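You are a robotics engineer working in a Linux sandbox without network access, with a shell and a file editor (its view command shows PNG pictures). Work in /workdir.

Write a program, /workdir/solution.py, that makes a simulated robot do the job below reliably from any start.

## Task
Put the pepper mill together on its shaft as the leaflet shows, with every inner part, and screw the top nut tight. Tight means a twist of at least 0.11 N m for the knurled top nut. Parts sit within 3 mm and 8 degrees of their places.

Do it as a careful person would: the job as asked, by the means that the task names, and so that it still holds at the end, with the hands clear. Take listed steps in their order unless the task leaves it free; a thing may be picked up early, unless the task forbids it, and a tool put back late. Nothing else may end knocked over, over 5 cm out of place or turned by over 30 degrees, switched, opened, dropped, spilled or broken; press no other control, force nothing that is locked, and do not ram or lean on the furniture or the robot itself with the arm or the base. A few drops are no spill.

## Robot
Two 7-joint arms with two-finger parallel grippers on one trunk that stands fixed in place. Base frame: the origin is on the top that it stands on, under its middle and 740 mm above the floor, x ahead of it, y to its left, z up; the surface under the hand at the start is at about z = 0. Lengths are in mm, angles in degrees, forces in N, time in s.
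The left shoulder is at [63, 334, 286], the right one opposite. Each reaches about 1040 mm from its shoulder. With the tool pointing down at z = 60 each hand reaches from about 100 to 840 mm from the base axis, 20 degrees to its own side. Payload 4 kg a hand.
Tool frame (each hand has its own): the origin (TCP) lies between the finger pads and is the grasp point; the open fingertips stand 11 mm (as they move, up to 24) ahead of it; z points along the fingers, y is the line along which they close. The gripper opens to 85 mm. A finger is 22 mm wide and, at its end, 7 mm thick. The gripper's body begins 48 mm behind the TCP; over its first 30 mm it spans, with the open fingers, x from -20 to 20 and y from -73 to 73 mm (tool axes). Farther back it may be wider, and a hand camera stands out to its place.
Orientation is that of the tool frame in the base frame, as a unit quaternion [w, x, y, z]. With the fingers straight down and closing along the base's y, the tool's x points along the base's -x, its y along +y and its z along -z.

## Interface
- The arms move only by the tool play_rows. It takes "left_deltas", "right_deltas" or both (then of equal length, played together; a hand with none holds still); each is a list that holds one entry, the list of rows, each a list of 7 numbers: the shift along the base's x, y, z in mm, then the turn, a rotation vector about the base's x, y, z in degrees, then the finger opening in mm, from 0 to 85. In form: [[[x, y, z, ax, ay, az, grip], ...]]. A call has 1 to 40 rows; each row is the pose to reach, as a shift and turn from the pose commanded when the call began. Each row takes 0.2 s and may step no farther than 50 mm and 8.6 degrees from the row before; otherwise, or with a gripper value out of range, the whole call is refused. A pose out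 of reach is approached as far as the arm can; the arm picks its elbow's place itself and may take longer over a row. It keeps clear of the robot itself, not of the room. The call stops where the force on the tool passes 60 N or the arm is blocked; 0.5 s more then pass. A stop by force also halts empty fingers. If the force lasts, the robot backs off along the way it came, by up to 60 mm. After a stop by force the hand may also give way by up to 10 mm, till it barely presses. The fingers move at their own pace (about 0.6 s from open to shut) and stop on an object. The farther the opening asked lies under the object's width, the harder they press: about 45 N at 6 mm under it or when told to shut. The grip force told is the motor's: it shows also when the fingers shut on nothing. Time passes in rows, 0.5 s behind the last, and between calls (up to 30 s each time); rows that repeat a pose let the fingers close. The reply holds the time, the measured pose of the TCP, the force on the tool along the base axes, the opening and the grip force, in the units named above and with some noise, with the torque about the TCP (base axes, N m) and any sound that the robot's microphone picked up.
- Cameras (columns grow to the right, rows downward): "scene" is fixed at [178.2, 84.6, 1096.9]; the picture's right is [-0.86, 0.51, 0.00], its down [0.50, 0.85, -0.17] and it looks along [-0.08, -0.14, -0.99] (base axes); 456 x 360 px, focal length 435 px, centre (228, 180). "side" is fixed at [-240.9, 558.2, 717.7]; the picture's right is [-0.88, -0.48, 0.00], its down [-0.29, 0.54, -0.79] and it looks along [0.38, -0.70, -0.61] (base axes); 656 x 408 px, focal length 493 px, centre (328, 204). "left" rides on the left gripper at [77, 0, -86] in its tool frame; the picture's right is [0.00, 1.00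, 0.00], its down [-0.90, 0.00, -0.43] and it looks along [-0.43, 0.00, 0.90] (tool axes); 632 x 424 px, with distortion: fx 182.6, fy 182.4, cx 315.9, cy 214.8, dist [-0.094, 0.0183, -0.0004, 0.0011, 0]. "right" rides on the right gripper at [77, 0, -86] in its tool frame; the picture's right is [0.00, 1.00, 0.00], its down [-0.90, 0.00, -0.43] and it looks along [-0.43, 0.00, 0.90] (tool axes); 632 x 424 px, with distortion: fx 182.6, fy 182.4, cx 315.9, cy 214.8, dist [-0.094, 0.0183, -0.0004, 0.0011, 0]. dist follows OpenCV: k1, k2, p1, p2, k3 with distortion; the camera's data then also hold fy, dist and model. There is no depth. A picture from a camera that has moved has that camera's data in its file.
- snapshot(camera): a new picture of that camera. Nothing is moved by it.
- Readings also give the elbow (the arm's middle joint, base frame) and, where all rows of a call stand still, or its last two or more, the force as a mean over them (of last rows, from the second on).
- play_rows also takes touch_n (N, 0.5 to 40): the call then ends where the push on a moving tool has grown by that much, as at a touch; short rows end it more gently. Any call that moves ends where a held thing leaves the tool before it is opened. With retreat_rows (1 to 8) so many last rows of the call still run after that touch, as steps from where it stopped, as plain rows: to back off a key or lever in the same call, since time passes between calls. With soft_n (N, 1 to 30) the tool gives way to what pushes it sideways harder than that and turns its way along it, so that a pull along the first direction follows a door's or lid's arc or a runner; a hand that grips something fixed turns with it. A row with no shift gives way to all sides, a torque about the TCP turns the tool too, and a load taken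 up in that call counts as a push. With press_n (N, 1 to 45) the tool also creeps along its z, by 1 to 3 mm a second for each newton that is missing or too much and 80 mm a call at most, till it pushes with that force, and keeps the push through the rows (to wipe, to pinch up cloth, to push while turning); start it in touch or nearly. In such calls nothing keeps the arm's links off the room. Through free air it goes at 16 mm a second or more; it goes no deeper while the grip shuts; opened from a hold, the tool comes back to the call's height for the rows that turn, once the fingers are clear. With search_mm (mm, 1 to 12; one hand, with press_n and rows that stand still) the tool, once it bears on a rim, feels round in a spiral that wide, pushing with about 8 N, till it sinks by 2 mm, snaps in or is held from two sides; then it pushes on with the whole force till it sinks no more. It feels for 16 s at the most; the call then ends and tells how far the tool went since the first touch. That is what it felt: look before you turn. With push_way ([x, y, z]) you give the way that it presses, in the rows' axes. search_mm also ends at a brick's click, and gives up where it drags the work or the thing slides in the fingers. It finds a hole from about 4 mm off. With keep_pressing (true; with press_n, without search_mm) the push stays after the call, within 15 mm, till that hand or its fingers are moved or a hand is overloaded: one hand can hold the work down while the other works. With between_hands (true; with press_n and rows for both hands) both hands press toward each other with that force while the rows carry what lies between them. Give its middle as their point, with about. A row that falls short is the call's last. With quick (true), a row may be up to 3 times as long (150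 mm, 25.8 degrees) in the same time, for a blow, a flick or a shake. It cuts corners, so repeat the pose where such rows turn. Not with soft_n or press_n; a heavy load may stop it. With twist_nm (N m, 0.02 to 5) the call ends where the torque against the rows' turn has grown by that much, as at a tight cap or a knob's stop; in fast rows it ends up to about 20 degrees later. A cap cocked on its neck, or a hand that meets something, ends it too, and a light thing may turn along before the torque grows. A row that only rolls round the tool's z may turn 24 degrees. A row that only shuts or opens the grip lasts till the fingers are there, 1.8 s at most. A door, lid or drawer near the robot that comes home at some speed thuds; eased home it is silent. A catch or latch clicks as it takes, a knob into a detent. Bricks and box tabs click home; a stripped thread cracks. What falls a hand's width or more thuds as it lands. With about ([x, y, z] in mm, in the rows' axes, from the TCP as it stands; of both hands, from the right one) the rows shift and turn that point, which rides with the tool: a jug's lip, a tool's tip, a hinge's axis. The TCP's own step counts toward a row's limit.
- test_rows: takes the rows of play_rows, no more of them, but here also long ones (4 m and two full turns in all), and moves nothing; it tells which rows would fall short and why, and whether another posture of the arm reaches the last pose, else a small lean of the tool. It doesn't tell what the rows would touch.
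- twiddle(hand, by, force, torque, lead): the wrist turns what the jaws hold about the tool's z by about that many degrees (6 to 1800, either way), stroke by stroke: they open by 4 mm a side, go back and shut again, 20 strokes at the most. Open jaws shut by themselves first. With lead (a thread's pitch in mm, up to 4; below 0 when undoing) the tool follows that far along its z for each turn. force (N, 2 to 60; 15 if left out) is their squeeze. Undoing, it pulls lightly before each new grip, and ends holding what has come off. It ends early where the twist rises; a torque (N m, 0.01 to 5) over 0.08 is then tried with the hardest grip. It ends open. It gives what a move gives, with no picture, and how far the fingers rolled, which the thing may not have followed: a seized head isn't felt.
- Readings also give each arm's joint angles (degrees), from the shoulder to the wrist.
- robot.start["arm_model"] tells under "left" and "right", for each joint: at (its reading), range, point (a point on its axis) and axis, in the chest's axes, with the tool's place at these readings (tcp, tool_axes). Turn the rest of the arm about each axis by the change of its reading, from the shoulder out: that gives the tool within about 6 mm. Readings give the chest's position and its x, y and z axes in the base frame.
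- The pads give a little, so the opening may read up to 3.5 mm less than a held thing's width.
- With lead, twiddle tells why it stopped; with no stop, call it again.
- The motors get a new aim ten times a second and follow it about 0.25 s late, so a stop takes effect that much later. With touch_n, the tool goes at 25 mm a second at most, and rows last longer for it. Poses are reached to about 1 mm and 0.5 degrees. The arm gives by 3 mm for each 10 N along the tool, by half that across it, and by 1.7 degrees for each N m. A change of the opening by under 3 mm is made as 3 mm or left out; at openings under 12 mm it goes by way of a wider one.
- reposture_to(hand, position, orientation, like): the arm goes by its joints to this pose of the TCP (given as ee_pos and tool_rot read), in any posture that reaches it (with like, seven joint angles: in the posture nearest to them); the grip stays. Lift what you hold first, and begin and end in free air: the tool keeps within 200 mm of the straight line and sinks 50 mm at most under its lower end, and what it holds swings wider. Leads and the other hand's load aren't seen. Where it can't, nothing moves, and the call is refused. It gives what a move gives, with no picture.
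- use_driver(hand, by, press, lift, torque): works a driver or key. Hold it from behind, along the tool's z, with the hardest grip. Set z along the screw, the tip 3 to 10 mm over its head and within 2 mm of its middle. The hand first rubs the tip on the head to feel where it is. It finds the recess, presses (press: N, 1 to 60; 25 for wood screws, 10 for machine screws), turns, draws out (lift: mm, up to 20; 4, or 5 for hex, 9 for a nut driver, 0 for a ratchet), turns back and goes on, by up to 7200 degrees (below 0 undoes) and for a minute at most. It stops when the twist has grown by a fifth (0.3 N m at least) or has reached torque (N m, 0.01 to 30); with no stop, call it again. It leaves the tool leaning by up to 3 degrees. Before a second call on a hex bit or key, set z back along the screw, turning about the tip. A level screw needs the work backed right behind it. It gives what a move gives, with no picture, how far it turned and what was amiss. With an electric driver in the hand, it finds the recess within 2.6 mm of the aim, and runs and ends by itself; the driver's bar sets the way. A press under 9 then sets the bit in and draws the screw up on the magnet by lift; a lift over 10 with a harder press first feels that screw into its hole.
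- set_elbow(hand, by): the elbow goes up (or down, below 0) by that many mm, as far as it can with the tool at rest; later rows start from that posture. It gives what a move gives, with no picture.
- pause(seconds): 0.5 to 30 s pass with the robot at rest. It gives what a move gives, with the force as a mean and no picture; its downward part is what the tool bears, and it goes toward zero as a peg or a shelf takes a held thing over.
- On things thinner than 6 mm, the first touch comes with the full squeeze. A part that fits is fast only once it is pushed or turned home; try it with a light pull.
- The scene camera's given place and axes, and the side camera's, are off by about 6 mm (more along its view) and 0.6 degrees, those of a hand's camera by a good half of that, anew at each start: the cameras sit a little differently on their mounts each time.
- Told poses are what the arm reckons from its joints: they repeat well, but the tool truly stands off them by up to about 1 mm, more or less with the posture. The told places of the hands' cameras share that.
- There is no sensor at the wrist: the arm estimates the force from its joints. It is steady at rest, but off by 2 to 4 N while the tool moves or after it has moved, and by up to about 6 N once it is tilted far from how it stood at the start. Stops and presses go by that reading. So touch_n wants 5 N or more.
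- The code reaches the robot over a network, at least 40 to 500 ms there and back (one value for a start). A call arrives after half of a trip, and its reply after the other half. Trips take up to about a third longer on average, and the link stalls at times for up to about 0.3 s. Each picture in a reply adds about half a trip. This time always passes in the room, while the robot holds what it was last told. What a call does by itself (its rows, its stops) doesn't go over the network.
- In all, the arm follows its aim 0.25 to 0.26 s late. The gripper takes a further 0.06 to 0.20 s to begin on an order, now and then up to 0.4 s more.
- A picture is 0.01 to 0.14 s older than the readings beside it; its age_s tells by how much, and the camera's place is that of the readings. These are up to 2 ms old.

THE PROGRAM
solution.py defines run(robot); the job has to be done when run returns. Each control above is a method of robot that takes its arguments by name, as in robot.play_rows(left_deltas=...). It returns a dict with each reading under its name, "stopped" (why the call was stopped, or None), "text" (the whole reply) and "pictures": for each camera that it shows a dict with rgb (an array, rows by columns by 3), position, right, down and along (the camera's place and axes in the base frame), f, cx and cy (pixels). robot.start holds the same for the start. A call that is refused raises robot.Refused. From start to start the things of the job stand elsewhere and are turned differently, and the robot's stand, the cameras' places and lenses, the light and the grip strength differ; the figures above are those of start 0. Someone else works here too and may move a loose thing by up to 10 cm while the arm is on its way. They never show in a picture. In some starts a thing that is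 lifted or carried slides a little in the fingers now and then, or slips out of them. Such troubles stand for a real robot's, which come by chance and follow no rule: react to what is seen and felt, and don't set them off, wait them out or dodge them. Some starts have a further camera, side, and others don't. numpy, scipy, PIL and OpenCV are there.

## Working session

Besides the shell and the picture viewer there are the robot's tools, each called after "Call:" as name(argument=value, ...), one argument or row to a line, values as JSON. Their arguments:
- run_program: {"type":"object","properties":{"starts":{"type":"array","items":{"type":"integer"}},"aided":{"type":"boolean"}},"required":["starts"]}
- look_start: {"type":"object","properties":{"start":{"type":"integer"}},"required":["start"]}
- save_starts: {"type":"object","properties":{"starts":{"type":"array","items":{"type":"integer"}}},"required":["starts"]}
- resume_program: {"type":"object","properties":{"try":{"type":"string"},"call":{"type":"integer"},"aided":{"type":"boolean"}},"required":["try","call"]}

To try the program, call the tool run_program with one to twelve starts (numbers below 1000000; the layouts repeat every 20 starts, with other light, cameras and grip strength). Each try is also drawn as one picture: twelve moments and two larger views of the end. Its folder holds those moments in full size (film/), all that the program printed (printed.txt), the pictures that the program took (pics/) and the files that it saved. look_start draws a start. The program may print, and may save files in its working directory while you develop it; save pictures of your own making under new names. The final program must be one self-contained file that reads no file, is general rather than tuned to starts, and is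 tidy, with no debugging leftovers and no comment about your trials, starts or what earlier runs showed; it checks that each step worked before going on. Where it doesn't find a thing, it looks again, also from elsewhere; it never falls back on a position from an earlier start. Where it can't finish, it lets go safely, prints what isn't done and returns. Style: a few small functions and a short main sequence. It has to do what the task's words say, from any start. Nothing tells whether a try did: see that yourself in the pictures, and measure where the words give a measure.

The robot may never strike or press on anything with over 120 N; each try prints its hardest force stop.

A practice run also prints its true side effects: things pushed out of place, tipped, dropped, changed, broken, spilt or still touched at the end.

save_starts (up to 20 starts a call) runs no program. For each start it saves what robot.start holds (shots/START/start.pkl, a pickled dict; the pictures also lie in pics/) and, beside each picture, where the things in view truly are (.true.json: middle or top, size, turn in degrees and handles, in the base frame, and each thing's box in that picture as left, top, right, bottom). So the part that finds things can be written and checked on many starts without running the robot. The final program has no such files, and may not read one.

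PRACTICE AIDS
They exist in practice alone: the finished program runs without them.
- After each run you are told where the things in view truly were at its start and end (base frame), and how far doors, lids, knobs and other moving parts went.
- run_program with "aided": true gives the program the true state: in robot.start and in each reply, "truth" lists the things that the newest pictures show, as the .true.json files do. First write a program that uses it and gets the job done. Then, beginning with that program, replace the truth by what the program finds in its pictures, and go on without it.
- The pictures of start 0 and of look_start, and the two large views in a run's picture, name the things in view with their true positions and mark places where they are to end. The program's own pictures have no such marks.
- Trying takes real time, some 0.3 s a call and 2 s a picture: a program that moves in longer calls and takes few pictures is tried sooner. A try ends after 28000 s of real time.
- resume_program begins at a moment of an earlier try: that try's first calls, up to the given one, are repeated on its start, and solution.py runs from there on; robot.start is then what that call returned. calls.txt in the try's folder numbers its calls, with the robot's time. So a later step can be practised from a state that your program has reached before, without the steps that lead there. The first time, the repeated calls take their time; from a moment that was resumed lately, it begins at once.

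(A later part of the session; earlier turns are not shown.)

```bash
cd /workdir && cat src/f_plans.py src/g_finding.py
```

```text
# ---------------------------------------------------------------- planning grips

# A grip is a way to a part, the load that it then is, and the way to where it is set down if it is not to be fitted.
Grip = namedtuple("Grip", "way load onward", defaults=[None])


@lru_cache(None)
def hold(part, tilt=0, lean=0, goal=None, band=0):
    """The load with the band well between the pads, the fingers off the table, and little to fall when set down at goal."""
    width, low, high, endwise = part.bands[band]
    turn, tip = attitude(0, lean).inv() * part.resting([0, 0], tilt, 90 * endwise).turn, fingertip(width) * UP
    across, deep = (grid.ravel() for grid in np.meshgrid(np.arange(-12.0, 13), np.arange(-6.0, 26, 0.25)))
    axis = turn.apply(UP)
    origins = tip + np.c_[across, 0 * across, -deep] - axis * (low + high) / 2

    def over_table(pose):
        up = attitude(0, lean + pose - tilt).inv().apply(UP)
        return part.resting([0, 0], pose).origin[2] + (tip - origins) @ up - 11 * abs(up[0])

    line = origins[:, None] + np.outer(np.linspace(low, high, 15), axis) - tip
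    cover = np.minimum(11 - np.abs(line[..., 0]), -line[..., 2]).clip(0, 3).mean(1)
    flaws = 5 * (3 - cover) + 0.7 * np.maximum(-over_table(goal or 0), 0) + 0.005 * (across ** 2 + deep ** 2)
    flaws += 99 * (over_table(tilt) < (0.99 if tilt or lean else low - 0.01))
    lowest = (tip - origins) @ axis - 11 * abs(axis[0]) - 35 * max(axis[2], 0)
    flaws += 99 * (abs(axis[2]) > 0.7 if band else lowest < part.shoulder + 2)
    best = flaws.argmin()
    return Load(part, Place(origins[best], turn), width, goal, flaws[best]) if flaws[best] < 15 else None


def tool_paths(places, load, slant=False):
    """Ways of the tool from above to where its load is at these places, and the tool's turns."""
    tools = [place @ load.place.inverse() for place in places]
    tcps, turns = np.array([tool.origin for tool in tools]), Rotation.concatenate([tool.turn for tool in tools])
    back = -turns.apply(UP) if slant else UP
    near = [tcps + distance * back for distance in (70, 40, 18, 0)]
    top = near[0] * FLAT + np.outer(np.maximum(TRAVEL_Z, tcps[:, 2] + 125), UP)
    return np.stack([top, (top + near[0]) / 2, *near], 1), turns


def sweeping(ways, sweep):
    """Those of an arm's ways to one point at whose end the wrist has room to turn clockwise by sweep."""
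    rolls = np.array([way.arm.side * way.postures[-1][6] for way in ways])
    roomy = rolls[[way.score < 40 for way in ways]]
    return [way for way, first in zip(ways, rolls)
            if all((np.abs(roomy - first - k) < 9).any() for k in range(0, sweep + 1, 15))]


def grips(cell, part, place, arms, lean=0, side=1, goal=None, band=0, cramped=False):
    """The grips on a part with this lean, the best first.

    Side tells which way its top points, and goal at what tilt it is to end. Of a cramped part, which may be in touch
    with something, only the hand has to keep clear.
    """
    tilt = round(place.tilt)
    load = hold(part, side * tilt, lean, goal and side * goal, band)
    if load is None or part.bands[band].endwise and (tilt % 180 == 0 or goal != tilt):
        return []
    hand = hand_spheres(load.width)
    hand = hand[hand[:, 2] < -55]
    if (cylinder_gaps(load.place.inverse().at(hand[:, :3]), [(0, 0, *c) for c in part.cylinders]) < hand[:, 3] - 4).any():
        return []
    skews = YAWS if tilt % 180 == 0 else np.arange(-24, 25, 12) if goal == tilt else np.zeros(1)
    pivot = np.mean(part.bands[band][1:3]) * UP
    places = [part.resting([0, 0], side * tilt, place.heading + 90 - 90 * side + skew) for skew in skews]
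    paths, turns = tool_paths([each.shifted((place.at(pivot) - each.at(pivot)) * FLAT) for each in places], load, slant=True)
    cost = load.flaw + 0.2 * abs(lean) + 3 * (lean < 0) + 0.6 * np.abs(skews) * bool(tilt % 180)
    cost += 0.2 * (goal or 0) * (goal != tilt and tilt < 120) + cell.random.uniform(0, max(2 * cell.troubles - 4, 0))
    shape = shape_of(load.width + 16, None if cramped else load)
    found = [arm.ways(paths, turns, shape, cell.group(part, place), cost) for arm in arms]
    if part is NUT and goal is None:
        found = [sweeping(ways, 90) for ways in found]
    return sorted((Grip(way, load) for ways in found for way in ways), key=lambda grip: grip.way.score)


def fitting_ways(arm, load, mill, sweep=0):
    """The ways down the shaft, from where the camera sees the mill, on which the wrist can turn clockwise by sweep."""
    turns = attitude(YAWS)
    over = mill - turns.apply(load.place.origin)
    low = over + load.part.seat * UP
    low[:, 2] = np.maximum(low[:, 2], LOWEST_OVER_SHAFT)
    top = over + SHAFT_TOP * UP
    paths = np.stack([top + 35 * UP - turns.apply([30, 0, 0]), top + 25 * UP, top, low], 1)
    return sweeping(arm.ways(paths, turns, shape_of(load.part.width + 12, load), PARTS), sweep)


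def fitters(cell, mill):
    """The arms that can fit parts to a mill standing there."""
    return [arm for arm in cell.arms if all(fitting_ways(arm, hold(part), mill, STROKE) for part in (BODY, COLLAR))]


def rim_grips(cell, mill, skip):
    """The grips on the rim of the foot, with the hand's camera above or below, the best first."""
    found = []
    for short, lean, cost in ((9.0, 64, 0), (-11.0, -46, 15)):
        load = Load(FOOT, Place(np.array([short, 0, 23]), attitude(0, lean)).inverse(), 2 * FOOT.radius, 0, 0, cell.stack[1:])
        paths, turns = tool_paths([FOOT.resting(mill, 0, yaw) for yaw in YAWS], load, slant=True)
        found += [Grip(way, load) for arm in cell.arms for way in arm.ways(paths, turns, shape_of(74), skip, cost)]
    return sorted(found, key=lambda grip: grip.way.score)


def plan_tightening(cell, mill):
    """A way for one hand to the rim of the foot, and one for the other hand to the nut; or None."""
    for way, _, _ in rim_grips(cell, mill, PARTS):
        way.arm.waiting = way.postures[-1]
        turning = fitting_ways(way.arm.other, hold(NUT), mill, 270)
        way.arm.waiting = way.arm.rest
        if turning:
            return way, turning[0]


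def workable(cell, mill):
    return bool(fitters(cell, mill) and plan_tightening(cell, mill))


def free_spots(cell, part):
    """Places in the open where a part can stand and be worked with, the handiest first."""
    spots = np.array([(x, y, 0.0) for x, y in product(np.arange(110, 341, 15), np.arange(-240, 241, 15))])
    obstacles = cell.obstacles(cell.stack if part is FOOT else [part])
    room = np.min([cylinder_gaps(spots + z * UP, obstacles) for z in (5, 85)], axis=0) - part.radius
    room = np.minimum(room, np.minimum(room_gaps(spots, cell.leaflet), cell.inland(spots)) - 60 - part.radius)
    chance = 10 * cell.troubles * cell.random.random(len(spots))
    order = np.argsort(np.hypot(spots[:, 0] - 240, spots[:, 1]) - 3 * np.minimum(room, 55) + chance)
    chosen = []
    for spot in spots[order][room[order] > 18]:
        if len(chosen) < 12 and all(np.linalg.norm(spot - other) > 40 for other in chosen):
            chosen.append(spot)
    if part is FOOT:
        return sorted((spot for spot in chosen if workable(cell, spot)), key=lambda spot: -len(fitters(cell, spot)))
    arms = FOOT in cell.places and fitters(cell, cell.mill) or cell.arms
    return [spot for spot in chosen if any(grip.way.score < EASY - 5 for grip in grips(cell, part, part.resting(spot), arms))]


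def shifting_grips(cell, part, place, choices):
    """The best grips of each choice (lean, side, goal, band, cramped), the best first."""
    places = [place, place @ Place(part.height * UP, attitude(0))] if part.reversible and place.tilt > 1 else [place]
    found = [grip for choice, each in product(choices, places) for grip in grips(cell, part, each, cell.arms, *choice)[:2]]
    return sorted(found, key=lambda grip: grip.way.score)


def turning_grips(cell, part, place):
    """The grips that turn a fallen part so far that it settles upright, or at least on its side if it is upside down."""
    tilt, choices = round(place.tilt), []
    for side, lean in product((1, -1), (0, 15, 30, 50, 60, -15, -30, -40) if tilt else ()):
        goal = max(0, tilt - (lean + 40 if side > 0 else 60 - lean))
        if goal <= (90 if tilt > 120 else 0.73 * part.tipping):
            choices += [(lean, side, goal, band) for band in range(len(part.bands))]
    return [grip for grip in shifting_grips(cell, part, place, choices) if grip.way.score < 1.4 * EASY]


def putting_way(arm, load, start, spots):
    """A way from the posture start to set the load down at a spot where it can be turned further if need be; or None."""
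    cell, part, shape, ways = arm.cell, load.part, shape_of(load.width + 16, load), []
    upright = abs(load.goal) < part.tipping
    crosswise = 8 * np.abs(np.cos(np.radians(YAWS))) * (not upright)
    for spot in spots:
        paths, turns = tool_paths([part.resting(spot, load.goal, yaw).shifted(12 * UP) for yaw in YAWS], load)
        found = arm.ways(paths, turns, shape, cell.group(part, load.place), crosswise, start)
        ways += [way for way in found[:3] if way.score < EASY]
    for way in sorted(ways, key=lambda way: not arm.straight(start, way.postures[0], load)):
        if upright or turning_grips(cell, part, (Place(way.path[-1], way.turn) @ load.place).shifted(-12 * UP)):
            if arm.route(start, way.postures[0], shape, arm.other.rest) is not None:
                return way


def grips_to_shift(cell, part, place):
    """Grips that bring a part away, the best kind first."""
    tilt = round(place.tilt)
    if part is FOOT and BODY in cell.stack and not tilt:
        yield from rim_grips(cell, place.origin, cell.stack)
        return
    yield from turning_grips(cell, part, place)
    leans, sides, bands = (0, 15, -15, 30, -30, 45, -45, 60, 70), (1, -1) if tilt % 180 else [1], range(len(part.bands))
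    for cramped in (False, True):
        yield from shifting_grips(cell, part, place, product(leans, sides, [tilt], bands, [cramped]))


def plan_shift(cell, part):
    """A grip with which a part can be brought into the open, and if possible turned toward upright; or None."""
    spots = free_spots(cell, part)
    for grip in grips_to_shift(cell, part, cell.places[part]):
        if onward := putting_way(grip.way.arm, grip.load, grip.way.postures[0], spots):
            return grip._replace(onward=onward)


# ---------------------------------------------------------------- finding things

# Outlooks of the left hand over the table (x, y, the camera's height, yaw); the right hand's are their mirror images.
OUTLOOKS = [(290, 60, 300, 180), (135, 30, 380, 0), (0, 140, 300, 60),
            (190, 190, 300, 270), (300, 310, 300, 105), (190, 440, 310, 150)]


def outlooks(cell, arms, xy, height, yaw, standoff, lean):
    """The ways to where a hand's camera is at about this height and yaw, standoff short of xy."""
    yaws, lifts = (grid.ravel() for grid in np.meshgrid(YAWS, [0, 15, 40, 80, 140]))
    turns = attitude(yaws, lean)
    tcps = np.r_[xy[:2], height] + np.outer(lifts, UP) + attitude(yaws).apply([standoff, 0, 0]) - turns.apply(CAMERA)
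    cost = 0.3 * lifts + (0 if yaw is None else 0.25 * np.abs((yaws - yaw + 180) % 360 - 180))
    paths = np.stack([tcps * FLAT + np.outer(np.maximum(tcps[:, 2], TRAVEL_Z), UP), tcps], 1)
    return [way for arm in arms
            for way in arm.ways(paths, turns, shape_of(arm.opening if arm.load else 85, arm.load), cost=cost)]


def overlook(cell, xy, height, yaw=None, standoff=0.0, lean=0, arms=None):
    """A view of xy, with the hand at another lean if there is no room for this one; None if no hand gets there."""
    arms = arms or ([cell.carrier] if cell.carrier else cell.arms)
    for stance in ((standoff, lean), (standoff, lean + 30), (-70, 45), (100, 0)):
        way = min(outlooks(cell, arms, xy, height, yaw, *stance), key=lambda way: way.score, default=None)
        if way and attempt(way.arm.go, way, 85):
            if way.path[1, 2] < TRAVEL_Z:
                way.arm.reach(way.path[1], way.turn, hold=2)
            return way.arm.look()


def sweep(cell, arm):
    """An arm's views of its half of the table."""
    views = [overlook(cell, (x, arm.side * y), height, arm.side * yaw, arms=[arm]) for x, y, height, yaw in OUTLOOKS]
    return list(filter(None, views))


def find_leaflet(views):
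    """The place of the middle of the leaflet's front edge, with x pointing away from the robot; or None."""
    floor, best = floor_map(views), (0.6, None)
    offsets = np.stack(np.meshgrid(*[np.arange(-95, 96) * GRID_STEP] * 2, 0.0, indexing="ij"), -1)[:, :, 0]
    for heading in [*np.arange(-40, 41, 1.5), *np.arange(140, 221, 1.5)]:
        turn = Rotation.from_euler("z", heading, degrees=True)
        back, side, _ = np.moveaxis(offsets @ turn.as_matrix(), -1, 0)
        edge = np.where((back > 0) & (np.abs(side) < 210), 1, -1 - 2 * (back > 0)) * (np.abs(back) < 21) * (np.abs(side) < 270)
        fits = cv2.filter2D(floor, -1, np.float32(edge / np.abs(edge).sum()), borderType=cv2.BORDER_CONSTANT)
        fits *= (np.abs(GRID[..., 1]) < 280) & (GRID @ turn.apply([1, 0, 0]) > 60)
        if fits.max() > best[0]:
            best = fits.max(), Place(GRID.reshape(-1, 3)[fits.argmax()], turn)
    return best[1]


def find_edges(views):
    """The lines that bound the bare table."""
    bare = cv2.morphologyEx(np.uint8(floor_map(views) < -0.5), cv2.MORPH_OPEN, np.ones((5, 5)))
    count, labels, boxes, _ = cv2.connectedComponentsWithStats(bare)
    if count < 2:
        raise Trouble("the table is not in sight")
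    return ConvexHull(GRID[labels == 1 + boxes[1:, 4].argmax(), :2]).equations


def blobs(cell, views, slack):
    """The middles and radii of the things on the table that are not accounted for."""
    stuff = floor_map(views, 9, slack, cell.obstacles()) > 0.2
    points = GRID[stuff] + 9 * UP
    off_leaflet = (room_gaps(points, cell.leaflet) > 6 + slack) | (np.abs(points[:, 1]) > BORDER - 20)
    stuff[stuff] = (cell.inland(points) > 6 + slack) & off_leaflet
    boxes = cv2.connectedComponentsWithStats(np.uint8(stuff))[2][1:, :4]
    found = [((GRID[row, column] + GRID[row + rows - 1, column + columns - 1]) / 2, max(rows, columns) * GRID_STEP / 2 - slack)
             for column, row, columns, rows in boxes]
    return [(middle, radius) for middle, radius in found if abs(middle[1]) < BORDER]


def judge(cell, views, part, place, reach, count=3):
    """The place near this one where a part fits the nearest views that show it, and the match; None if none does."""
    views = [view for view in views if view.shows_well(part, place)]
    views = sorted(views, key=lambda view: view.rays(place.origin)[1])[:count]
    if not views:
        return place, None
    others = {other: cell.places[other] for other in (FOOT, BODY, HEAD)
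              if other in cell.places and other not in cell.group(part, place)}
    others.update(cell.carried)
    found = match(views, cell.group(part, place), reach, others)
    if reach > 3 and np.linalg.norm(found.shift) > 4 and found.quality > 0:
        return judge(cell, views, part, place.shifted(found.shift), 3, count)
    return place.shifted(found.shift), found


def best_pose(cell, groups, part, middle, reach, count):
    """The place and match of a part at its likeliest attitude around middle; each group of views is matched by itself."""
    def trial(tilt, heading):
        place = part.resting(middle, tilt, heading)
        found = [pair for views in groups if (pair := judge(cell, views, part, place, reach, count))[1]]
        if not found:
            return -np.inf, place, None
        origin, score, quality = (np.mean(column, axis=0) for column in zip(*[(at.origin, *fit[1:]) for at, fit in found]))
        return score * (1 + 0.02 * place.axis @ cell.trail.axis), Place(origin, place.turn), Match(None, score, quality)

    def best(attitudes):
        return max((trial(*angles) for angles in attitudes), key=lambda found: found[0])[1:]

    if part not in cell.fallen:
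        return best([(0, 0)])
    place, found = best([(0, 0), *product(part.lying, range(0, 180, 30))] if part.reversible else
                        [(0, 0), (180, 0), *product(part.lying, range(0, 360, 30))])
    for step in (12, 5, 2) if round(place.tilt) % 180 else ():
        middle, reach = part.middle(place), 2
        place, found = best([(round(place.tilt), place.heading + k * step) for k in (-1, 0, 1)])
    return place, found


def mouth(view, middle):
    """Half the width of the square hole in the upper face of the drive disc; its underside has the wider lead-in."""
    halves, spread = np.arange(2, 6.1, 0.1), np.linspace(-2.5, 2.5, 15)
    out, along = around(np.array([1.0, 0.0]), np.radians(np.arange(0, 360, 3) + np.array([[0], [90]])))[:, :, None, None]
    points = middle + DISC.height / 2 * UP + out * halves[:, None, None] + along * spread[:, None]
    light = view.colours(points.reshape(-1, len(spread), 3))[..., 2].mean(1).reshape(4, -1, len(halves))
    slopes = np.nan_to_num(np.abs(light[..., 4:] - light[..., :-4]))
    sides = slopes[:, (slopes ** 2).sum((0, 2)).argmax()]
    edges = sides[:, 1:-1] > np.maximum(sides[:, :-2], sides[:, 2:]).clip(0.05)
    return np.sort((edges * halves[3:-3]).max(1))[-2]


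def examine(cell, part, place, sure):
    """The place of a part that seems to be here, from two close views if there is room for them; None if it is not there."""
    middle, size = part.middle(place), max(max(each.height, 2 * each.radius) for each in cell.missing)
    height, lean = (max(size, 30) + 32, -30) if size < 40 and cell.missing == [part] else (size + 110, 0)
    places = dict(cell.places)
    cell.put(part, place)
    try:
        views = list(filter(None, (overlook(cell, middle, height, yaw, 27, lean) for yaw in (130, 230))))
    finally:
        cell.places = places
    if not views:
        return place if sure else None
    guess, (place, found) = place, best_pose(cell, [[view] for view in views], part, middle, 6, 1)
    if not found or found.quality < GOOD:
        return guess if sure and cell.vain_searches else None
    if part is DISC and part in cell.fallen and round(place.tilt) != 90:
        widths = [mouth(view, part.middle(judge(cell, [view], part, place, 3)[0]))
                  for view in views if view.shows_well(part, place)]
        return part.resting(part.middle(place), 180 * (max(widths, default=0) > 4.15))
    return place


def identify(cell, views, rough=False):
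    """Gives the missing parts the places of the blobs that they fit best, with a closer look where in doubt."""
    slack, count = (9, 1) if rough else (0, 3)
    wanted, spots = cell.missing, blobs(cell, views, slack)
    scores, trials = np.zeros((len(wanted), len(spots))), {}
    for (i, part), (j, (middle, radius)) in product(enumerate(wanted), enumerate(spots)):
        if 0.4 * part.radius - slack < radius < part.radius + 0.6 * part.height + 8:
            _, found = trials[i, j] = best_pose(cell, [views], part, middle, 6 + slack + abs(radius - part.radius), count)
            scores[i, j] = found.score if found and found.quality > FAIR else 0
    while scores.any():
        i, j = max(zip(*linear_sum_assignment(scores, maximize=True)), key=lambda pair: scores[pair])
        part, (place, found), scores[i, j] = wanted[i], trials[i, j], 0
        if not rough and (part in cell.fallen or found.quality < SURE):
            place = examine(cell, part, place, found.quality > SURE)
        if place and cylinder_gaps(part.middle(place), cell.obstacles()) > -3:
            cell.put(part, place)
            scores[i], scores[:, j] = 0, 0


def calibrate(cell, views):
    """How a camera sits on its mount, from where its views show the same parts."""
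    marks = [part for part in (FOOT, RING, COLLAR, BUSH, DISC, HEAD, COLLET) if part in cell.places]
    tops = np.array([cell.places[part].origin + min(part.height, 18) * UP for part in marks]).reshape(-1, 3)

    def misses(x):
        for view in views:
            view.aim(x[:6])
        points = tops + np.c_[x[6:].reshape(-1, 2), np.zeros(len(marks))]
        errors = [view.pixels(points[k]) - pixel for view, k, pixel in sightings]
        return np.r_[np.ravel(errors) / 0.15, x[:3] / 3, x[3:6] / 0.4, x[6:] / 10]

    x = np.zeros(6 + 2 * len(marks))
    for reach in (20, 3):
        sightings = []
        for view, (k, part) in product(views, enumerate(marks)):
            place, found = judge(cell, [view], part, cell.places[part].shifted([*x[6 + 2 * k:8 + 2 * k], 0]), reach)
            if found and found.quality > GOOD:
                sightings.append((view, k, view.pixels(place.origin + tops[k, 2] * UP)))
        x = least_squares(misses, x, loss="soft_l1").x
        misses(x)
    return x[:6]


def survey(cell):
    """Finds the leaflet, the parts and other people's things at the sides, and calibrates the hands' cameras on the way."""
    for arm in cell.arms:
        arm.move(np.clip(arm.tcp, [-np.inf, -np.inf, 340], [380, np.inf, np.inf]))
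    for arm in sorted(cell.arms, key=lambda arm: -arm.side * arm.tcp[1]):
        arm.park()
    leaflet = find_leaflet([cell.look("scene")])
    cell.leaflet = leaflet and leaflet.shifted(leaflet.turn.apply([-20, 0, 0]))
    halves = [sweep(cell, arm) for arm in cell.arms]
    views = halves[0] + halves[1]
    cell.leaflet = find_leaflet(views) or cell.leaflet
    if cell.leaflet is None:
        raise Trouble("the leaflet is not in sight")
    cell.edges = find_edges(views)
    identify(cell, views, rough=True)
    for arm, half in zip(cell.arms, halves):
        arm.mount = calibrate(cell, half)
    cell.leaflet, cell.edges = find_leaflet(views) or cell.leaflet, find_edges(views)
    cell.places.clear()
    cell.surveyed = True
    identify(cell, views)
    if not cell.missing:
        cell.clutter = [(x, y, radius + 5, 0, 115) for (x, y, _), radius in blobs(cell, views, 0)
                        if radius > 11 and abs(y) > 360]


def follow(cell, part, view, reach):
    """Brings a part's place up to date; it must be about where it was."""
    was = cell.places[part].origin
    place, found = judge(cell, [view], part, cell.places[part], reach)
    if found and found.quality < FAIR:
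        cell.forget(part)
        raise Trouble(f"the {part.name} is gone from its place")
    cell.put(part, place)
    if np.linalg.norm(place.origin - was) > 8:
        raise Trouble(f"the {part.name} has moved")


def search(cell):
    """Looks for the missing parts around where one was last seen, then farther, then all over the table."""
    trail = cell.trail.origin * FLAT
    for radius, count in ((50, 2), (190, 5), (None, 0)):
        if radius:
            spots = trail + around(np.array([radius, 0.0]), np.linspace(0, 2 * np.pi, count, False) + np.pi / 2)
            views = list(filter(None, (overlook(cell, spot, 310, standoff=20) for spot in spots[cell.inland(spots) > 0])))
        else:
            views = [view for arm in cell.arms for view in sweep(cell, arm)]
        for part in [part for part in cell.places if part not in cell.stack[1:]]:
            place, found = judge(cell, views, part, cell.places[part], 6)
            cell.put(part, place)
            if found and found.quality < FAIR:
                cell.forget(part)
        cell.fallen.update(cell.missing)
        identify(cell, views)
        if not cell.missing:
            cell.vain_searches = 0
            return
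    cell.vain_searches += 1
    raise Trouble("not found: " + ", ".join(part.name for part in cell.missing))
```

```bash
cd /workdir && cat src/h_skills.py; cat x11.py x_dev.py
```

```text
# ---------------------------------------------------------------- taking and putting

def approach(cell, way, part, opening):
    """Brings the open fingers around a part, with an eye on it."""
    arm, planned = way.arm, cell.places[part].origin
    arm.go(way, opening)
    for stage, reach in ((way.path[0], 10), (way.path[2:4], 4)):
        arm.move(stage + cell.places[part].origin - planned, way.turn, hold=2)
        follow(cell, part, arm.look(), reach)
    path = way.path + cell.places[part].origin - planned
    arm.settle(path[4], way.turn)
    if arm.reach(path[5], way.turn, step=5.0, hold=2, touch_n=10) and np.linalg.norm(arm.tcp - path[5]) > 2.5:
        raise Trouble(f"the fingers met something at the {part.name}")


def grasp(arm, width):
    """Shuts the fingers; returns whether there is a thing of that width between them."""
    arm.move(opening=max(0, width - 8), hold=4)
    return -4.5 < arm.read("grip_width") - width < 3


def find_in_fingers(arm, view, way, reach):
    """Brings the load's place in the fingers up to date, along one way."""
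    shift = match([view], arm.cell.carried, reach, axes=[way], held=True).shift
    arm.load = arm.load._replace(place=arm.load.place.shifted(arm.turn.inv().apply(shift)))


def centre(arm, width):
    """Pinches a thing and turns the open hand crosswise, so that the next grip finds it in the very middle."""
    grasp(arm, width)
    tcp = arm.tcp
    arm.let_go()
    arm.settle(tcp, arm.turn * clockwise(90))


def take(cell, grip):
    """Takes a part, and carries it on to the shaft or to another place on the table.

    The nut has to be aimed best and shines too much to be located in the fingers, so it is centred instead.
    """
    way, load, onward = grip
    arm, part = way.arm, load.part
    approach(cell, way, part, load.width + 16)
    cell.forget(part)
    if part is NUT and not onward:
        centre(arm, load.width)
    if not grasp(arm, load.width):
        raise Trouble(f"the {part.name} is not between the fingers")
    arm.load = load
    if onward:
        return put_down(cell, arm, onward)
    if part is not NUT:
        find_in_fingers(arm, arm.look(), arm.turn.apply([1, 0, 0]), 4)
    fit(cell, arm)


def put_down(cell, arm, way=None):
    """Sets the load on the table, in the open."""
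    part = arm.load.part
    if way is None:
        arm.withdraw()
        way = putting_way(arm, arm.load, arm.joints, free_spots(cell, part))
    if way is None:
        raise Trouble(f"there is no room to set the {part.name} down")
    arm.go(way, arm.load.width + 16, lowest=3)
    arm.move(way.path[3], way.turn)
    low = way.path[5]
    if not any(arm.reach(low - 25 * UP, way.turn, step=3.0, touch_n=6) and arm.tcp[2] < low[2] + 2 for _ in range(3)):
        raise Trouble(f"the {part.name} did not get down to the table")
    if part in cell.fallen:
        cell.trail = arm.held
    else:
        cell.put(part, part.resting(part.middle(arm.held)))
    cell.shifted.add(part)
    arm.let_go()
    arm.withdraw()


def lay_aside(cell, arm):
    """Marks the load to go back to the table and get a closer look."""
    arm.load = arm.load._replace(goal=arm.load.goal or 0)
    cell.fallen.add(arm.load.part)


# ---------------------------------------------------------------- fitting

POKES = np.vstack([np.zeros(3), *(around(np.array([radius, 0.0]), np.linspace(0, 2 * np.pi, count, False))
                                  for radius, count in ((1.3, 5), (2.5, 8)))])


def roll(arm, angle, spin, force):
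    """Turns the hand clockwise about the load's axis while it presses down."""
    pivot = (arm.held.origin - arm.tcp) * FLAT if arm.load else np.zeros(3)
    arm.reach(None, arm.turn * clockwise(angle), spin=spin, press_n=force, about=pivot.tolist())


def over_shaft(arm, place, height, turn):
    """Where the TCP is when a thing at this place in the fingers is on the shaft's axis at this height."""
    tcp = arm.cell.mill + height * UP - turn.apply(place.origin)
    return np.r_[tcp[:2], max(tcp[2], LOWEST_OVER_SHAFT)]


def view_mill(cell, way, opening):
    """Takes a hand to where it sees the mill, and brings the places of the mill and of the load up to date."""
    arm = way.arm
    arm.go(way, opening)
    arm.move(way.path[0], way.turn, hold=2)
    view, cell.jaws = arm.look(), way.turn.apply([0, 1, 0])
    if arm.load:
        find_in_fingers(arm, view, UP, 6)
    follow(cell, FOOT, view, 6)
    return view


def sink(arm):
    """Lowers the load till it touches something; returns whether it got as far as the hand can take it."""
    part, place = arm.load[:2]
    low = over_shaft(arm, place, part.seat - 10, arm.turn)[2]
    touched = arm.reach(np.r_[arm.tcp[:2], low], step=3.0, touch_n=6)
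    return not touched or arm.held.origin[2] < part.seat + part.proud


def find_square(arm):
    """Turns the load on the top of the shaft's square till its hole goes over it."""
    for _ in range(6):
        roll(arm, 20, 3.0, 7)
        if arm.held.origin[2] < SQUARE_TOP - 6:
            return sink(arm)


def thread(arm, turn):
    """Feels the load onto the shaft and down it; returns whether it went."""
    part, place = arm.load[:2]
    height = SHAFT_TOP
    arm.move(over_shaft(arm, place, height + 25, turn), turn)
    for poke in POKES:
        arm.settle(over_shaft(arm, place, height + 4, turn) + poke, turn)
        if sink(arm) or part.square and abs(arm.held.origin[2] - SQUARE_TOP) < 4.5 and find_square(arm):
            return True
        height = min(arm.held.origin[2], SHAFT_TOP)
        arm.move(arm.tcp + 4 * UP, turn)


def bears_mill(arm):
    """Whether the mill comes along when the hand is lifted and moved aside; if so, it is set down again."""
    cell, low, aside, seen = arm.cell, arm.tcp, arm.turn.apply([0, 1, 0]), []
    for offset in (0, 10):
        arm.settle(low + 7 * UP + offset * aside, arm.turn)
        seen.append(match([arm.look()], cell.group(FOOT, cell.places[FOOT]), 12).shift @ aside)
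    if seen[1] - seen[0] > 3:
        arm.move([low + 7 * UP, low], step=3.0, hold=2)
        return True


def start_nut(arm, turn):
    """Sights the mill from its other side too, sets the nut on it and gives it a stroke; returns whether the thread took."""
    cell, load, first = arm.cell, arm.load, arm.cell.mill
    arm.move(over_shaft(arm, load.place, SHAFT_TOP + 25, turn), turn * clockwise(STROKE), hold=2)
    follow(cell, FOOT, arm.look(), 4)
    cell.put(FOOT, cell.places[FOOT].shifted((first - cell.mill) / 2))
    arm.settle(over_shaft(arm, load.place, SHAFT_TOP + 10, turn), turn)
    sink(arm)
    arm.load = None
    roll(arm, STROKE, 8.0, 8)
    if bears_mill(arm):
        return True
    arm.load = load


def fit(cell, arm):
    """Puts the load on the shaft."""
    part = arm.load.part
    ways = fitting_ways(arm, arm.load, cell.mill, STROKE if part.square or part is NUT else 0)
    if not ways:
        return lay_aside(cell, arm)
    view_mill(cell, ways[0], part.width + 12)
    try:
        if not (start_nut if part is NUT else thread)(arm, ways[0].turn):
            return lay_aside(cell, arm)
    except Trouble:
        if arm.load:
            raise
    cell.stack_up(part)
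    arm.let_go()


def feel_height(arm, part, turn):
    """Presses a part home with the fingertips; returns the height of its bottom."""
    opening, force = part.press
    under_tips = Place((fingertip(opening) + part.height) * UP, None)
    arm.move(over_shaft(arm, under_tips, SHAFT_TOP + 5, turn), turn, opening, hold=3)
    low = over_shaft(arm, under_tips, part.seat - 6, turn)
    if arm.reach(low, turn, step=4.0, touch_n=6) and force:
        arm.reach(hold=10, press_n=force)
        arm.reach(arm.tcp + (4 + force / 3) * UP, turn, hold=2)
        arm.reach(low, turn, step=2.0, touch_n=6)
    height = arm.tool.at(under_tips.origin)[2]
    arm.reach(arm.tcp + 6 * UP, turn)
    return height


def see_height(cell, part, view):
    """The height at which a view shows the last part of the stack on the shaft; far below the table if it does not."""
    def score(height):
        things = {**cell.group(FOOT, cell.places[FOOT]), part: cell.places[FOOT].shifted(height * UP)}
        return match([view], things, 2).score
    return max([-999, *np.arange(part.seat, SHAFT_TOP, 4)], key=score)


def check_seat(cell):
    """Makes sure that the last part is in its place, and takes hold of it again if it hangs above.

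    The fingers press crosswise to the way they held it, which levels a part that has cocked.
    """
    part = cell.stack[-1]
    ways = [way for arm in cell.arms for way in fitting_ways(arm, hold(part), cell.mill)]
    if not ways:
        raise Trouble("the mill is out of reach")
    way = min(ways, key=lambda way: way.score + 15 * bool(part.press) * abs(way.turn.apply([0, 1, 0]) @ cell.jaws))
    view = view_mill(cell, way, part.width + 12)
    height = feel_height(way.arm, part, way.turn) if part.press else see_height(cell, part, view)
    if height < part.seat - 4:
        cell.unstack()
        raise Trouble(f"the {part.name} is not on the shaft")
    if height < max(part.seat + 3, 90):
        cell.seated = part
    elif part is not BUSH:
        way.arm.move(over_shaft(way.arm, hold(part).place, height + 25, way.turn), way.turn, part.width + 12, hold=3)
        way.arm.move(over_shaft(way.arm, hold(part).place, height, way.turn), way.turn, step=5.0, touch_n=10)
        if grasp(way.arm, part.width):
            cell.unstack()
            way.arm.load = hold(part)


def screw_down(cell, way):
    """Turns the nut till the twist stops it twice running."""
    arm, stops = way.arm, 0
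    view_mill(cell, way, NUT.width + 12)
    arm.move(way.path[1], way.turn)
    arm.settle(cell.mill + 182.5 * UP, way.turn)
    if not grasp(arm, NUT.width):
        cell.unstack()
        raise Trouble("the top nut is not on the shaft")
    arm.let_go()
    for _ in range(10):
        arm.settle(cell.mill + max(arm.tcp[2], 178) * UP, arm.turn)
        stopped = cell.call("twiddle", hand=arm.name, by=90 if stops else 1080, force=15, lead=1, torque=0.2)
        stops = stops + 1 if stopped and "twist" in stopped else 0
        if stops == 2:
            arm.move(arm.tcp + 30 * UP)
            cell.tight = abs(feel_height(arm, NUT, arm.turn) - NUT.seat) < 2.5
            return


def tighten(cell):
    """One hand holds the foot while the other screws the nut tight."""
    ways = plan_tightening(cell, cell.mill)
    if not ways:
        raise Trouble("there is no room to hold the foot")
    holder, turner = (way.arm for way in ways)
    approach(cell, ways[0], FOOT, 74)
    if not grasp(holder, 2 * FOOT.radius):
        raise Trouble("the foot is not between the fingers")
    holder.parked = True
    try:
        screw_down(cell, ways[1])
    finally:
        holder.parked = False
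        turner.park()


# ---------------------------------------------------------------- the job

def next_grip(cell):
    """The grip on the next part, to fit it or to bring it into the open first; or on a thing that hinders that."""
    part, mill = PARTS[len(cell.stack)], cell.mill
    if cell.places[FOOT].tilt > 1 or not (workable(cell, mill) if part is CONE else fitters(cell, mill)):
        part = FOOT
    elif cell.places[part].tilt < 1:
        direct = grips(cell, part, cell.places[part], fitters(cell, mill))
        if direct and direct[0].way.score < EASY:
            return direct[0]
    movable = [each for each in [FOOT, *PARTS[len(cell.stack):]] if each is part or each not in cell.shifted]
    distances = {each: np.linalg.norm(cell.places[each].origin - cell.places[part].origin) for each in movable}
    for each in sorted(movable, key=distances.get):
        if distances[each] < 150 and (grip := plan_shift(cell, each)):
            return grip
    cell.shifted.clear()
    cell.forget(part)
    raise Trouble(f"the {part.name} lies where no hand can take it")


def advance(cell):
    """Takes the step that is due."""
    arm = cell.carrier
    if not cell.surveyed:
        survey(cell)
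    elif cell.missing:
        search(cell)
    elif arm:
        (fit if arm.load.goal is None else put_down)(cell, arm)
    elif cell.stack == PARTS:
        tighten(cell)
    elif cell.seated is not cell.stack[-1]:
        check_seat(cell)
    else:
        take(cell, next_grip(cell))


def finish(cell):
    """Sets down what is held, takes the hands away, the upper one first, and tells what is not done."""
    for arm in sorted(cell.arms, key=lambda arm: -arm.tcp[2]):
        if arm.load:
            lay_aside(cell, arm)
            attempt(put_down, cell, arm)
        any(attempt(arm.park) for _ in range(3))
    done = 0 if cell.toppled else PARTS.index(cell.seated)
    left = [f"fitting the {part.name}" for part in PARTS[done + 1:-1]] + ["screwing the top nut tight"]
    print("The mill is together and its top nut is tight." if cell.tight else "Not done: " + ", ".join(left))


def run(robot):
    cell, steps, troubles = Cell(robot), Counter(), Counter()
    while not (cell.tight or cell.hopeless) and steps[cell.seated] < 30 and troubles[cell.seated] < 12:
        stage = cell.seated
        cell.troubles = troubles[stage]
        steps[stage] += 1
        troubles[stage] += not attempt(advance, cell)
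    finish(cell)

def true_place(cell,hint):
    t=TRUE[NUT]; tilt=min((0,90,149,180),key=lambda a:abs(a-t['tilt']))
    h=min((t['yaw']+90,t['yaw']-90),key=lambda h:-np.cos(np.radians(h-hint)))
    return NUT.resting(np.array(t['centre'],float),tilt,h if tilt%180 else 0)
def run(robot):
    cell=Cell(robot); survey(cell); rnd=np.random.default_rng(int(abs(cell.mill[0])*100)); place=cell.places[NUT]; cell.troubles=3
    for k in range(9):
        try:
            tilt=round(place.tilt); cell.put(NUT,place); spots=free_spots(cell,NUT); found=None
            goals={0:[90,90,90],90:[149,180,149,0,90],149:[90,90,180],180:[90,149]}[tilt]
            for goal in [goals[rnd.integers(len(goals))],90,tilt]:
                ch=[(lean,side,goal,0) for lean in (0,15,30,50,60,-15,-30,-40) for side in (1,-1) if -41<=lean+side*(goal-tilt)<=61]
                for g in shifting_grips(cell,NUT,place,ch)[:8]:
                    if on:=putting_way(g.way.arm,g.load,g.way.postures[0],spots): found=g._replace(onward=on); break
                if found: break
            if not found: log('no grip'); return
            cell.fallen.add(NUT); take(cell,found); hint=cell.trail.heading
        except Trouble as e:
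            log('T',e); hint=place.heading; cell.places.pop(NUT,None)
            if cell.carrier: cell.carrier.let_go()
        cell.fallen.add(NUT); t0=cell.state['t']; attempt(search,cell)
        got=cell.places.get(NUT); place=true_place(cell,hint)
        log('DATA',int(t0),TRUE[NUT]['tilt'],round(place.tilt),round(place.heading),'hint',round(hint),'got',got and (round(got.tilt),round(got.heading)),TRUE[NUT])
# ---- development hooks: log against the truth, save views
import pickle,time,sys
np.set_printoptions(suppress=True,precision=1,linewidth=200)
TRUE={}; LOG=open('log.txt','w',buffering=1); CELL=[None]; COUNT=[0]
def log(*a): print('%6.1f c%d'%(CELL[0].state['t'],COUNT[0]),*a,file=LOG)
def short(p): return p.name.split()[-1]
def note_truth(cell):
    for t in cell.state.get('truth') or []:
        for part in PARTS:
            if t['name'].split()[-1]==short(part) and (abs(t['centre'][1])<480 or t['name'] in('pepper mill '+short(part),part.name)): TRUE[part]=dict(t,t=cell.state['t'])
def tr(part):
    t=TRUE.get(part)
    return '' if not t else f"[{short(part)} true {np.array(t['centre'])} z{t['foot_top_z'][0]:.0f} tilt {t['tilt']:.0f} yaw {t['yaw']:.0f}{'' if t['t']==CELL[0].state['t'] else ' old'}]"
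_call=Cell.call
def call(self,control,**k):
    CELL[0]=self; COUNT[0]+=1
    try:
        r=_call(self,control,**k)
        if control!='play_rows' and control!='snapshot' or r and 'as much as' not in r:
            log('  >',control,[l.split('; the commanded')[0][:150] for l in self.state['text'].split('\n') if not l.startswith(('t:','left_','right_','chest','left joints','right joints','taken'))])
        return r
    finally:
        if control=='snapshot': note_truth(self)
        snd=[l for l in self.state.get('text','').split('\n') if 'sound' in l.lower() or 'heard' in l.lower()]
        if snd: log('  sound',snd)
Cell.call=call
_look=Cell.look
def look(self,camera,mount=np.zeros(6)):
    v=_look(self,camera,mount); f=sys._getframe(1); names=[]
    while f and len(names)<4: names.append(f.f_code.co_name); f=f.f_back
    tag=[n for n in names if n not in('look','overlook','<genexpr>','<listcomp>','wrapped')]+['x']
    a=self.carrier; P=lambda pl:(pl.origin,pl.turn.as_quat()); pic=dict(v.picture); pic['rgb']=cv2.imencode('.png',pic['rgb'])[1]
    pickle.dump(dict(picture=pic,blockers=v.blockers,mount=mount,camera=camera,truth=self.state.get('truth'),places={p.name:P(q) for p,q in self.places.items()},
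        stack=len(self.stack),held=a and (a.load.part.name,P(a.held),P(a.tool)),leaflet=self.leaflet and P(self.leaflet),state={k:v for k,v in self.state.items() if k.startswith(('left_','right_'))}),
        open('v%04d_%s.pkl'%(self.state['t'],tag[0]),'wb'))
    return v
Cell.look=look
def wrap(name,after,before=None):
    f=globals()[name]
    def wrapped(*a,**k):
        b=before and before(*a,**k)
        try: r=f(*a,**k)
        except Trouble as e:
            if not getattr(e,'seen',0): log('TROUBLE in',name,':',str(e)[:200]); e.seen=1
            raise
        after(r,b,*a,**k); return r
    globals()[name]=wrapped
def err(part,place): return (part.middle(place)-TRUE[part]['centre'])[:2] if part in TRUE else '?'
LAST=[None]
_match=match
def match(*a,**k): LAST[0]=r=_match(*a,**k); return r
wrap('calibrate',lambda r,b,c,v:log('mount',np.round(r,2).tolist(),len(v)))
wrap('survey',lambda r,b,c:log('surveyed',{short(p):err(p,q).round(1).tolist() if p in TRUE else q.origin[:2].round().tolist() for p,q in c.places.items()},'missing',[p.name for p in c.missing],'leaflet',c.leaflet.origin,'clutter',np.round(c.clutter).tolist()))
wrap('examine',lambda r,b,c,p,q,s:log('examine',short(p),q.origin,'tilt %.0f'%q.tilt,'->',r and (p.middle(r),round(r.tilt),round(np.degrees(np.arctan2(*r.turn.apply(UP)[1::-1])))),'q %.2f'%LAST[0].quality,tr(p)))
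wrap('follow',lambda r,b,c,p,v,reach:log('  follow',short(p),'moved',(c.places[p].origin-b)[:2],'err',err(p,c.places[p]),'q %.2f'%LAST[0].quality if LAST[0] else 'unseen'),lambda c,p,v,reach:(LAST.__setitem__(0,None),c.places[p].origin)[1])
wrap('search',lambda r,b,c:log('found',[(short(p),round(c.places[p].tilt),tr(p)) for p in b if p in c.places]),lambda c:(log('search',[p.name for p in c.missing],c.trail.origin),c.missing)[1])
def true_in_hand(arm):
    part=arm.load.part
    return arm.turn.inv().apply(np.array(TRUE[part]['centre'])-part.middle(arm.held)) if part in TRUE else '?'
def b_take(c,g): log('take',short(g.load.part),g.way.arm.name,'score %.0f'%g.way.score,'lean %.0f'%(180-Place(0,g.way.turn).tilt),'at',c.places[g.load.part].origin,'tilt %.0f'%c.places[g.load.part].tilt,'-> fit' if g.load.goal is None else '-> put %d flaw %.1f'%(g.load.goal,g.load.flaw))
wrap('take',lambda r,b,c,g:0,b_take)
wrap('grasp',lambda r,b,a,w:log('  grasp',w,'reads',a.read('grip_width'),a.read('grip_force'),r))
wrap('put_down',lambda r,b,c,*a:log('put down',short(b),c.places[b].origin if b in c.places else c.trail.origin),lambda c,a,*w:a.load.part)
wrap('lay_aside',lambda r,b,c,a:log("LAY ASIDE"))
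wrap('view_mill',lambda r,b,c,w,o:w.arm.load and log('  in hand: slid %.1f'%(w.arm.load.place.origin-b)[2],'true-believed',true_in_hand(w.arm),tr(w.arm.load.part)),lambda c,w,o:w.arm.load and w.arm.load.place.origin)
wrap('sink',lambda r,b,a:log('  sink',short(a.load.part),(a.held.origin-a.cell.mill).round(1),a.read('wrist_force'),r))
wrap('find_square',lambda r,b,a:log('  square',r,'turned %.0f'%np.degrees((a.turn*b.inv()).magnitude())),lambda a:a.turn)
wrap('feel_height',lambda r,b,a,p,t:log('  felt',short(p),'%.1f'%r,'seat',p.seat))
wrap('see_height',lambda r,b,c,p,v:log('  seen',short(p),r,'seat',p.seat))
wrap('check_seat',lambda r,b,c:log('checked',short(c.seated),tr(b),tr(FOOT)),lambda c:c.stack[-1])
wrap('approach',lambda r,b,c,w,p,o:o==74 and log('  holder',w.arm.name,'lean',round(w.turn.apply([1,0,0])[2],2),'score %.0f'%w.score,w.arm.tcp-c.mill,w.arm.read('wrist_force')))
wrap('tighten',lambda r,b,c:log('tight',c.tight))
def checkpoint(c):
    N=lambda p:PARTS.index(p); P=lambda pl:pl and (pl.origin,pl.turn.as_quat())
    L=lambda l:l and (N(l.part),P(l.place),*l[2:])
    d=dict(model=c.state['arm_model'],leaflet=P(c.leaflet),edges=c.edges,clutter=c.clutter,places={N(p):P(q) for p,q in c.places.items()},stack=len(c.stack),seated=N(c.seated),jaws=c.jaws,surveyed=c.surveyed,
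        fallen=[N(p) for p in c.fallen],trail=P(c.trail),random=c.random.bit_generator.state,arms=[(a.opening,L(a.load),a.mount,a.parked,a.came and (a.came[0].postures,a.came[0].path,a.came[0].turn.as_quat(),a.came[1])) for a in c.arms])
    CK[COUNT[0]]=d; pickle.dump(CK,open('ck.pkl','wb'))
CK={}
wrap('advance',lambda *a:0,checkpoint)
_wd=Arm.withdraw
def wd(a,level=0):
    if a.load and a.came: log('  carry from level',level)
    _wd(a,level)
Arm.withdraw=wd
_tv=Arm.travel
def tv(a,*k):
    if a.load: log('  carry by route')
    _tv(a,*k)
Arm.travel=tv
wrap('mouth',lambda r,b,v,m:log('  mouth %.1f'%r))
_run=run
def run(robot):
    try: _run(robot)
    finally:
        c=CELL[0]; log('END cpu %.0f'%time.process_time())
        try:
            c.call('snapshot',camera='scene')
            for p in PARTS: log(tr(p))
        except Exception as e: log(e)
```

Call:
run_program(
  starts=[124],
)

```text
start 124: the program ran to its end; ended at 1188 s after 514 calls; force stops 0; side effects: none; picture: runs/052_start124/film.png
truly, at the start (base frame, mm): pepper mill foot middle [254.0, -193.0, 80.0], turned 162.0 degrees; grinding cone middle [113.0, 49.0, 8.0], turned -36.0 degrees; grinding ring middle [333.0, -320.0, 9.0], turned 136.0 degrees; mill spring middle [274.0, 369.0, 9.0], turned -81.0 degrees; mill body middle [236.0, -86.0, 46.0], turned -117.0 degrees; maple collar middle [293.0, 37.0, 5.0], turned -116.0 degrees; guide bush middle [131.0, -129.0, 9.0], turned 47.0 degrees; drive disc middle [141.0, 306.0, 5.0], turned 44.0 degrees; mill head middle [94.0, 175.0, 20.0], turned -92.0 degrees; brass collet middle [181.0, -14.0, 4.0], turned 110.0 degrees; knurled top nut middle [320.0, -172.0, 9.0], turned 19.0 degrees; leaflet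 middle [467.0, -62.0, 133.0], turned -90.0 degrees; blackwood handle middle [300.0, -690.0, 40.0], turned 90.0 degrees; purpleheart handle middle [300.0, -780.0, 40.0], turned 90.0 degrees; padauk handle middle [210.0, -690.0, 40.0], turned 90.0 degrees; boxwood handle middle [210.0, -780.0, 40.0], turned 90.0 degrees
truly, at the end (base frame, mm): pepper mill foot middle [259.0, -194.0, 80.0], turned 39.0 degrees; grinding cone middle [259.0, -193.0, 18.0], turned -141.0 degrees; grinding ring middle [259.0, -193.0, 19.0], turned 157.0 degrees; mill spring middle [258.0, -193.0, 35.0], turned 162.0 degrees; mill body middle [259.0, -193.0, 64.0], turned -140.0 degrees; maple collar middle [258.0, -193.0, 99.0], turned 161.0 degrees; guide bush middle [259.0, -194.0, 110.0], turned 54.0 degrees; mill head middle [258.0, -193.0, 124.0], turned -154.0 degrees; brass collet middle [259.0, -194.0, 148.0], turned 96.0 degrees; knurled top nut middle [259.0, -194.0, 161.0], turned 93.0 degrees; walnut spindle middle [260.0, 605.0, 57.0], turned 90.0 degrees; walnut spindle middle [260.0, 555.0, 57.0], turned 90.0 degrees; padauk handle middle [210.0, -690.0, 40.0], turned 90.0 degrees; boxwood handle middle [210.0, -780.0, 40.0], turned 90.0 degrees; drilled spindle block middle [260.0, 630.0, 10.0], turned -90.0 degrees; blackwood handle middle [300.0, -690.0, 40.0], turned 90.0 degrees
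Trouble: the collar is gone from its place
The mill is together and its top nut is tight.
```

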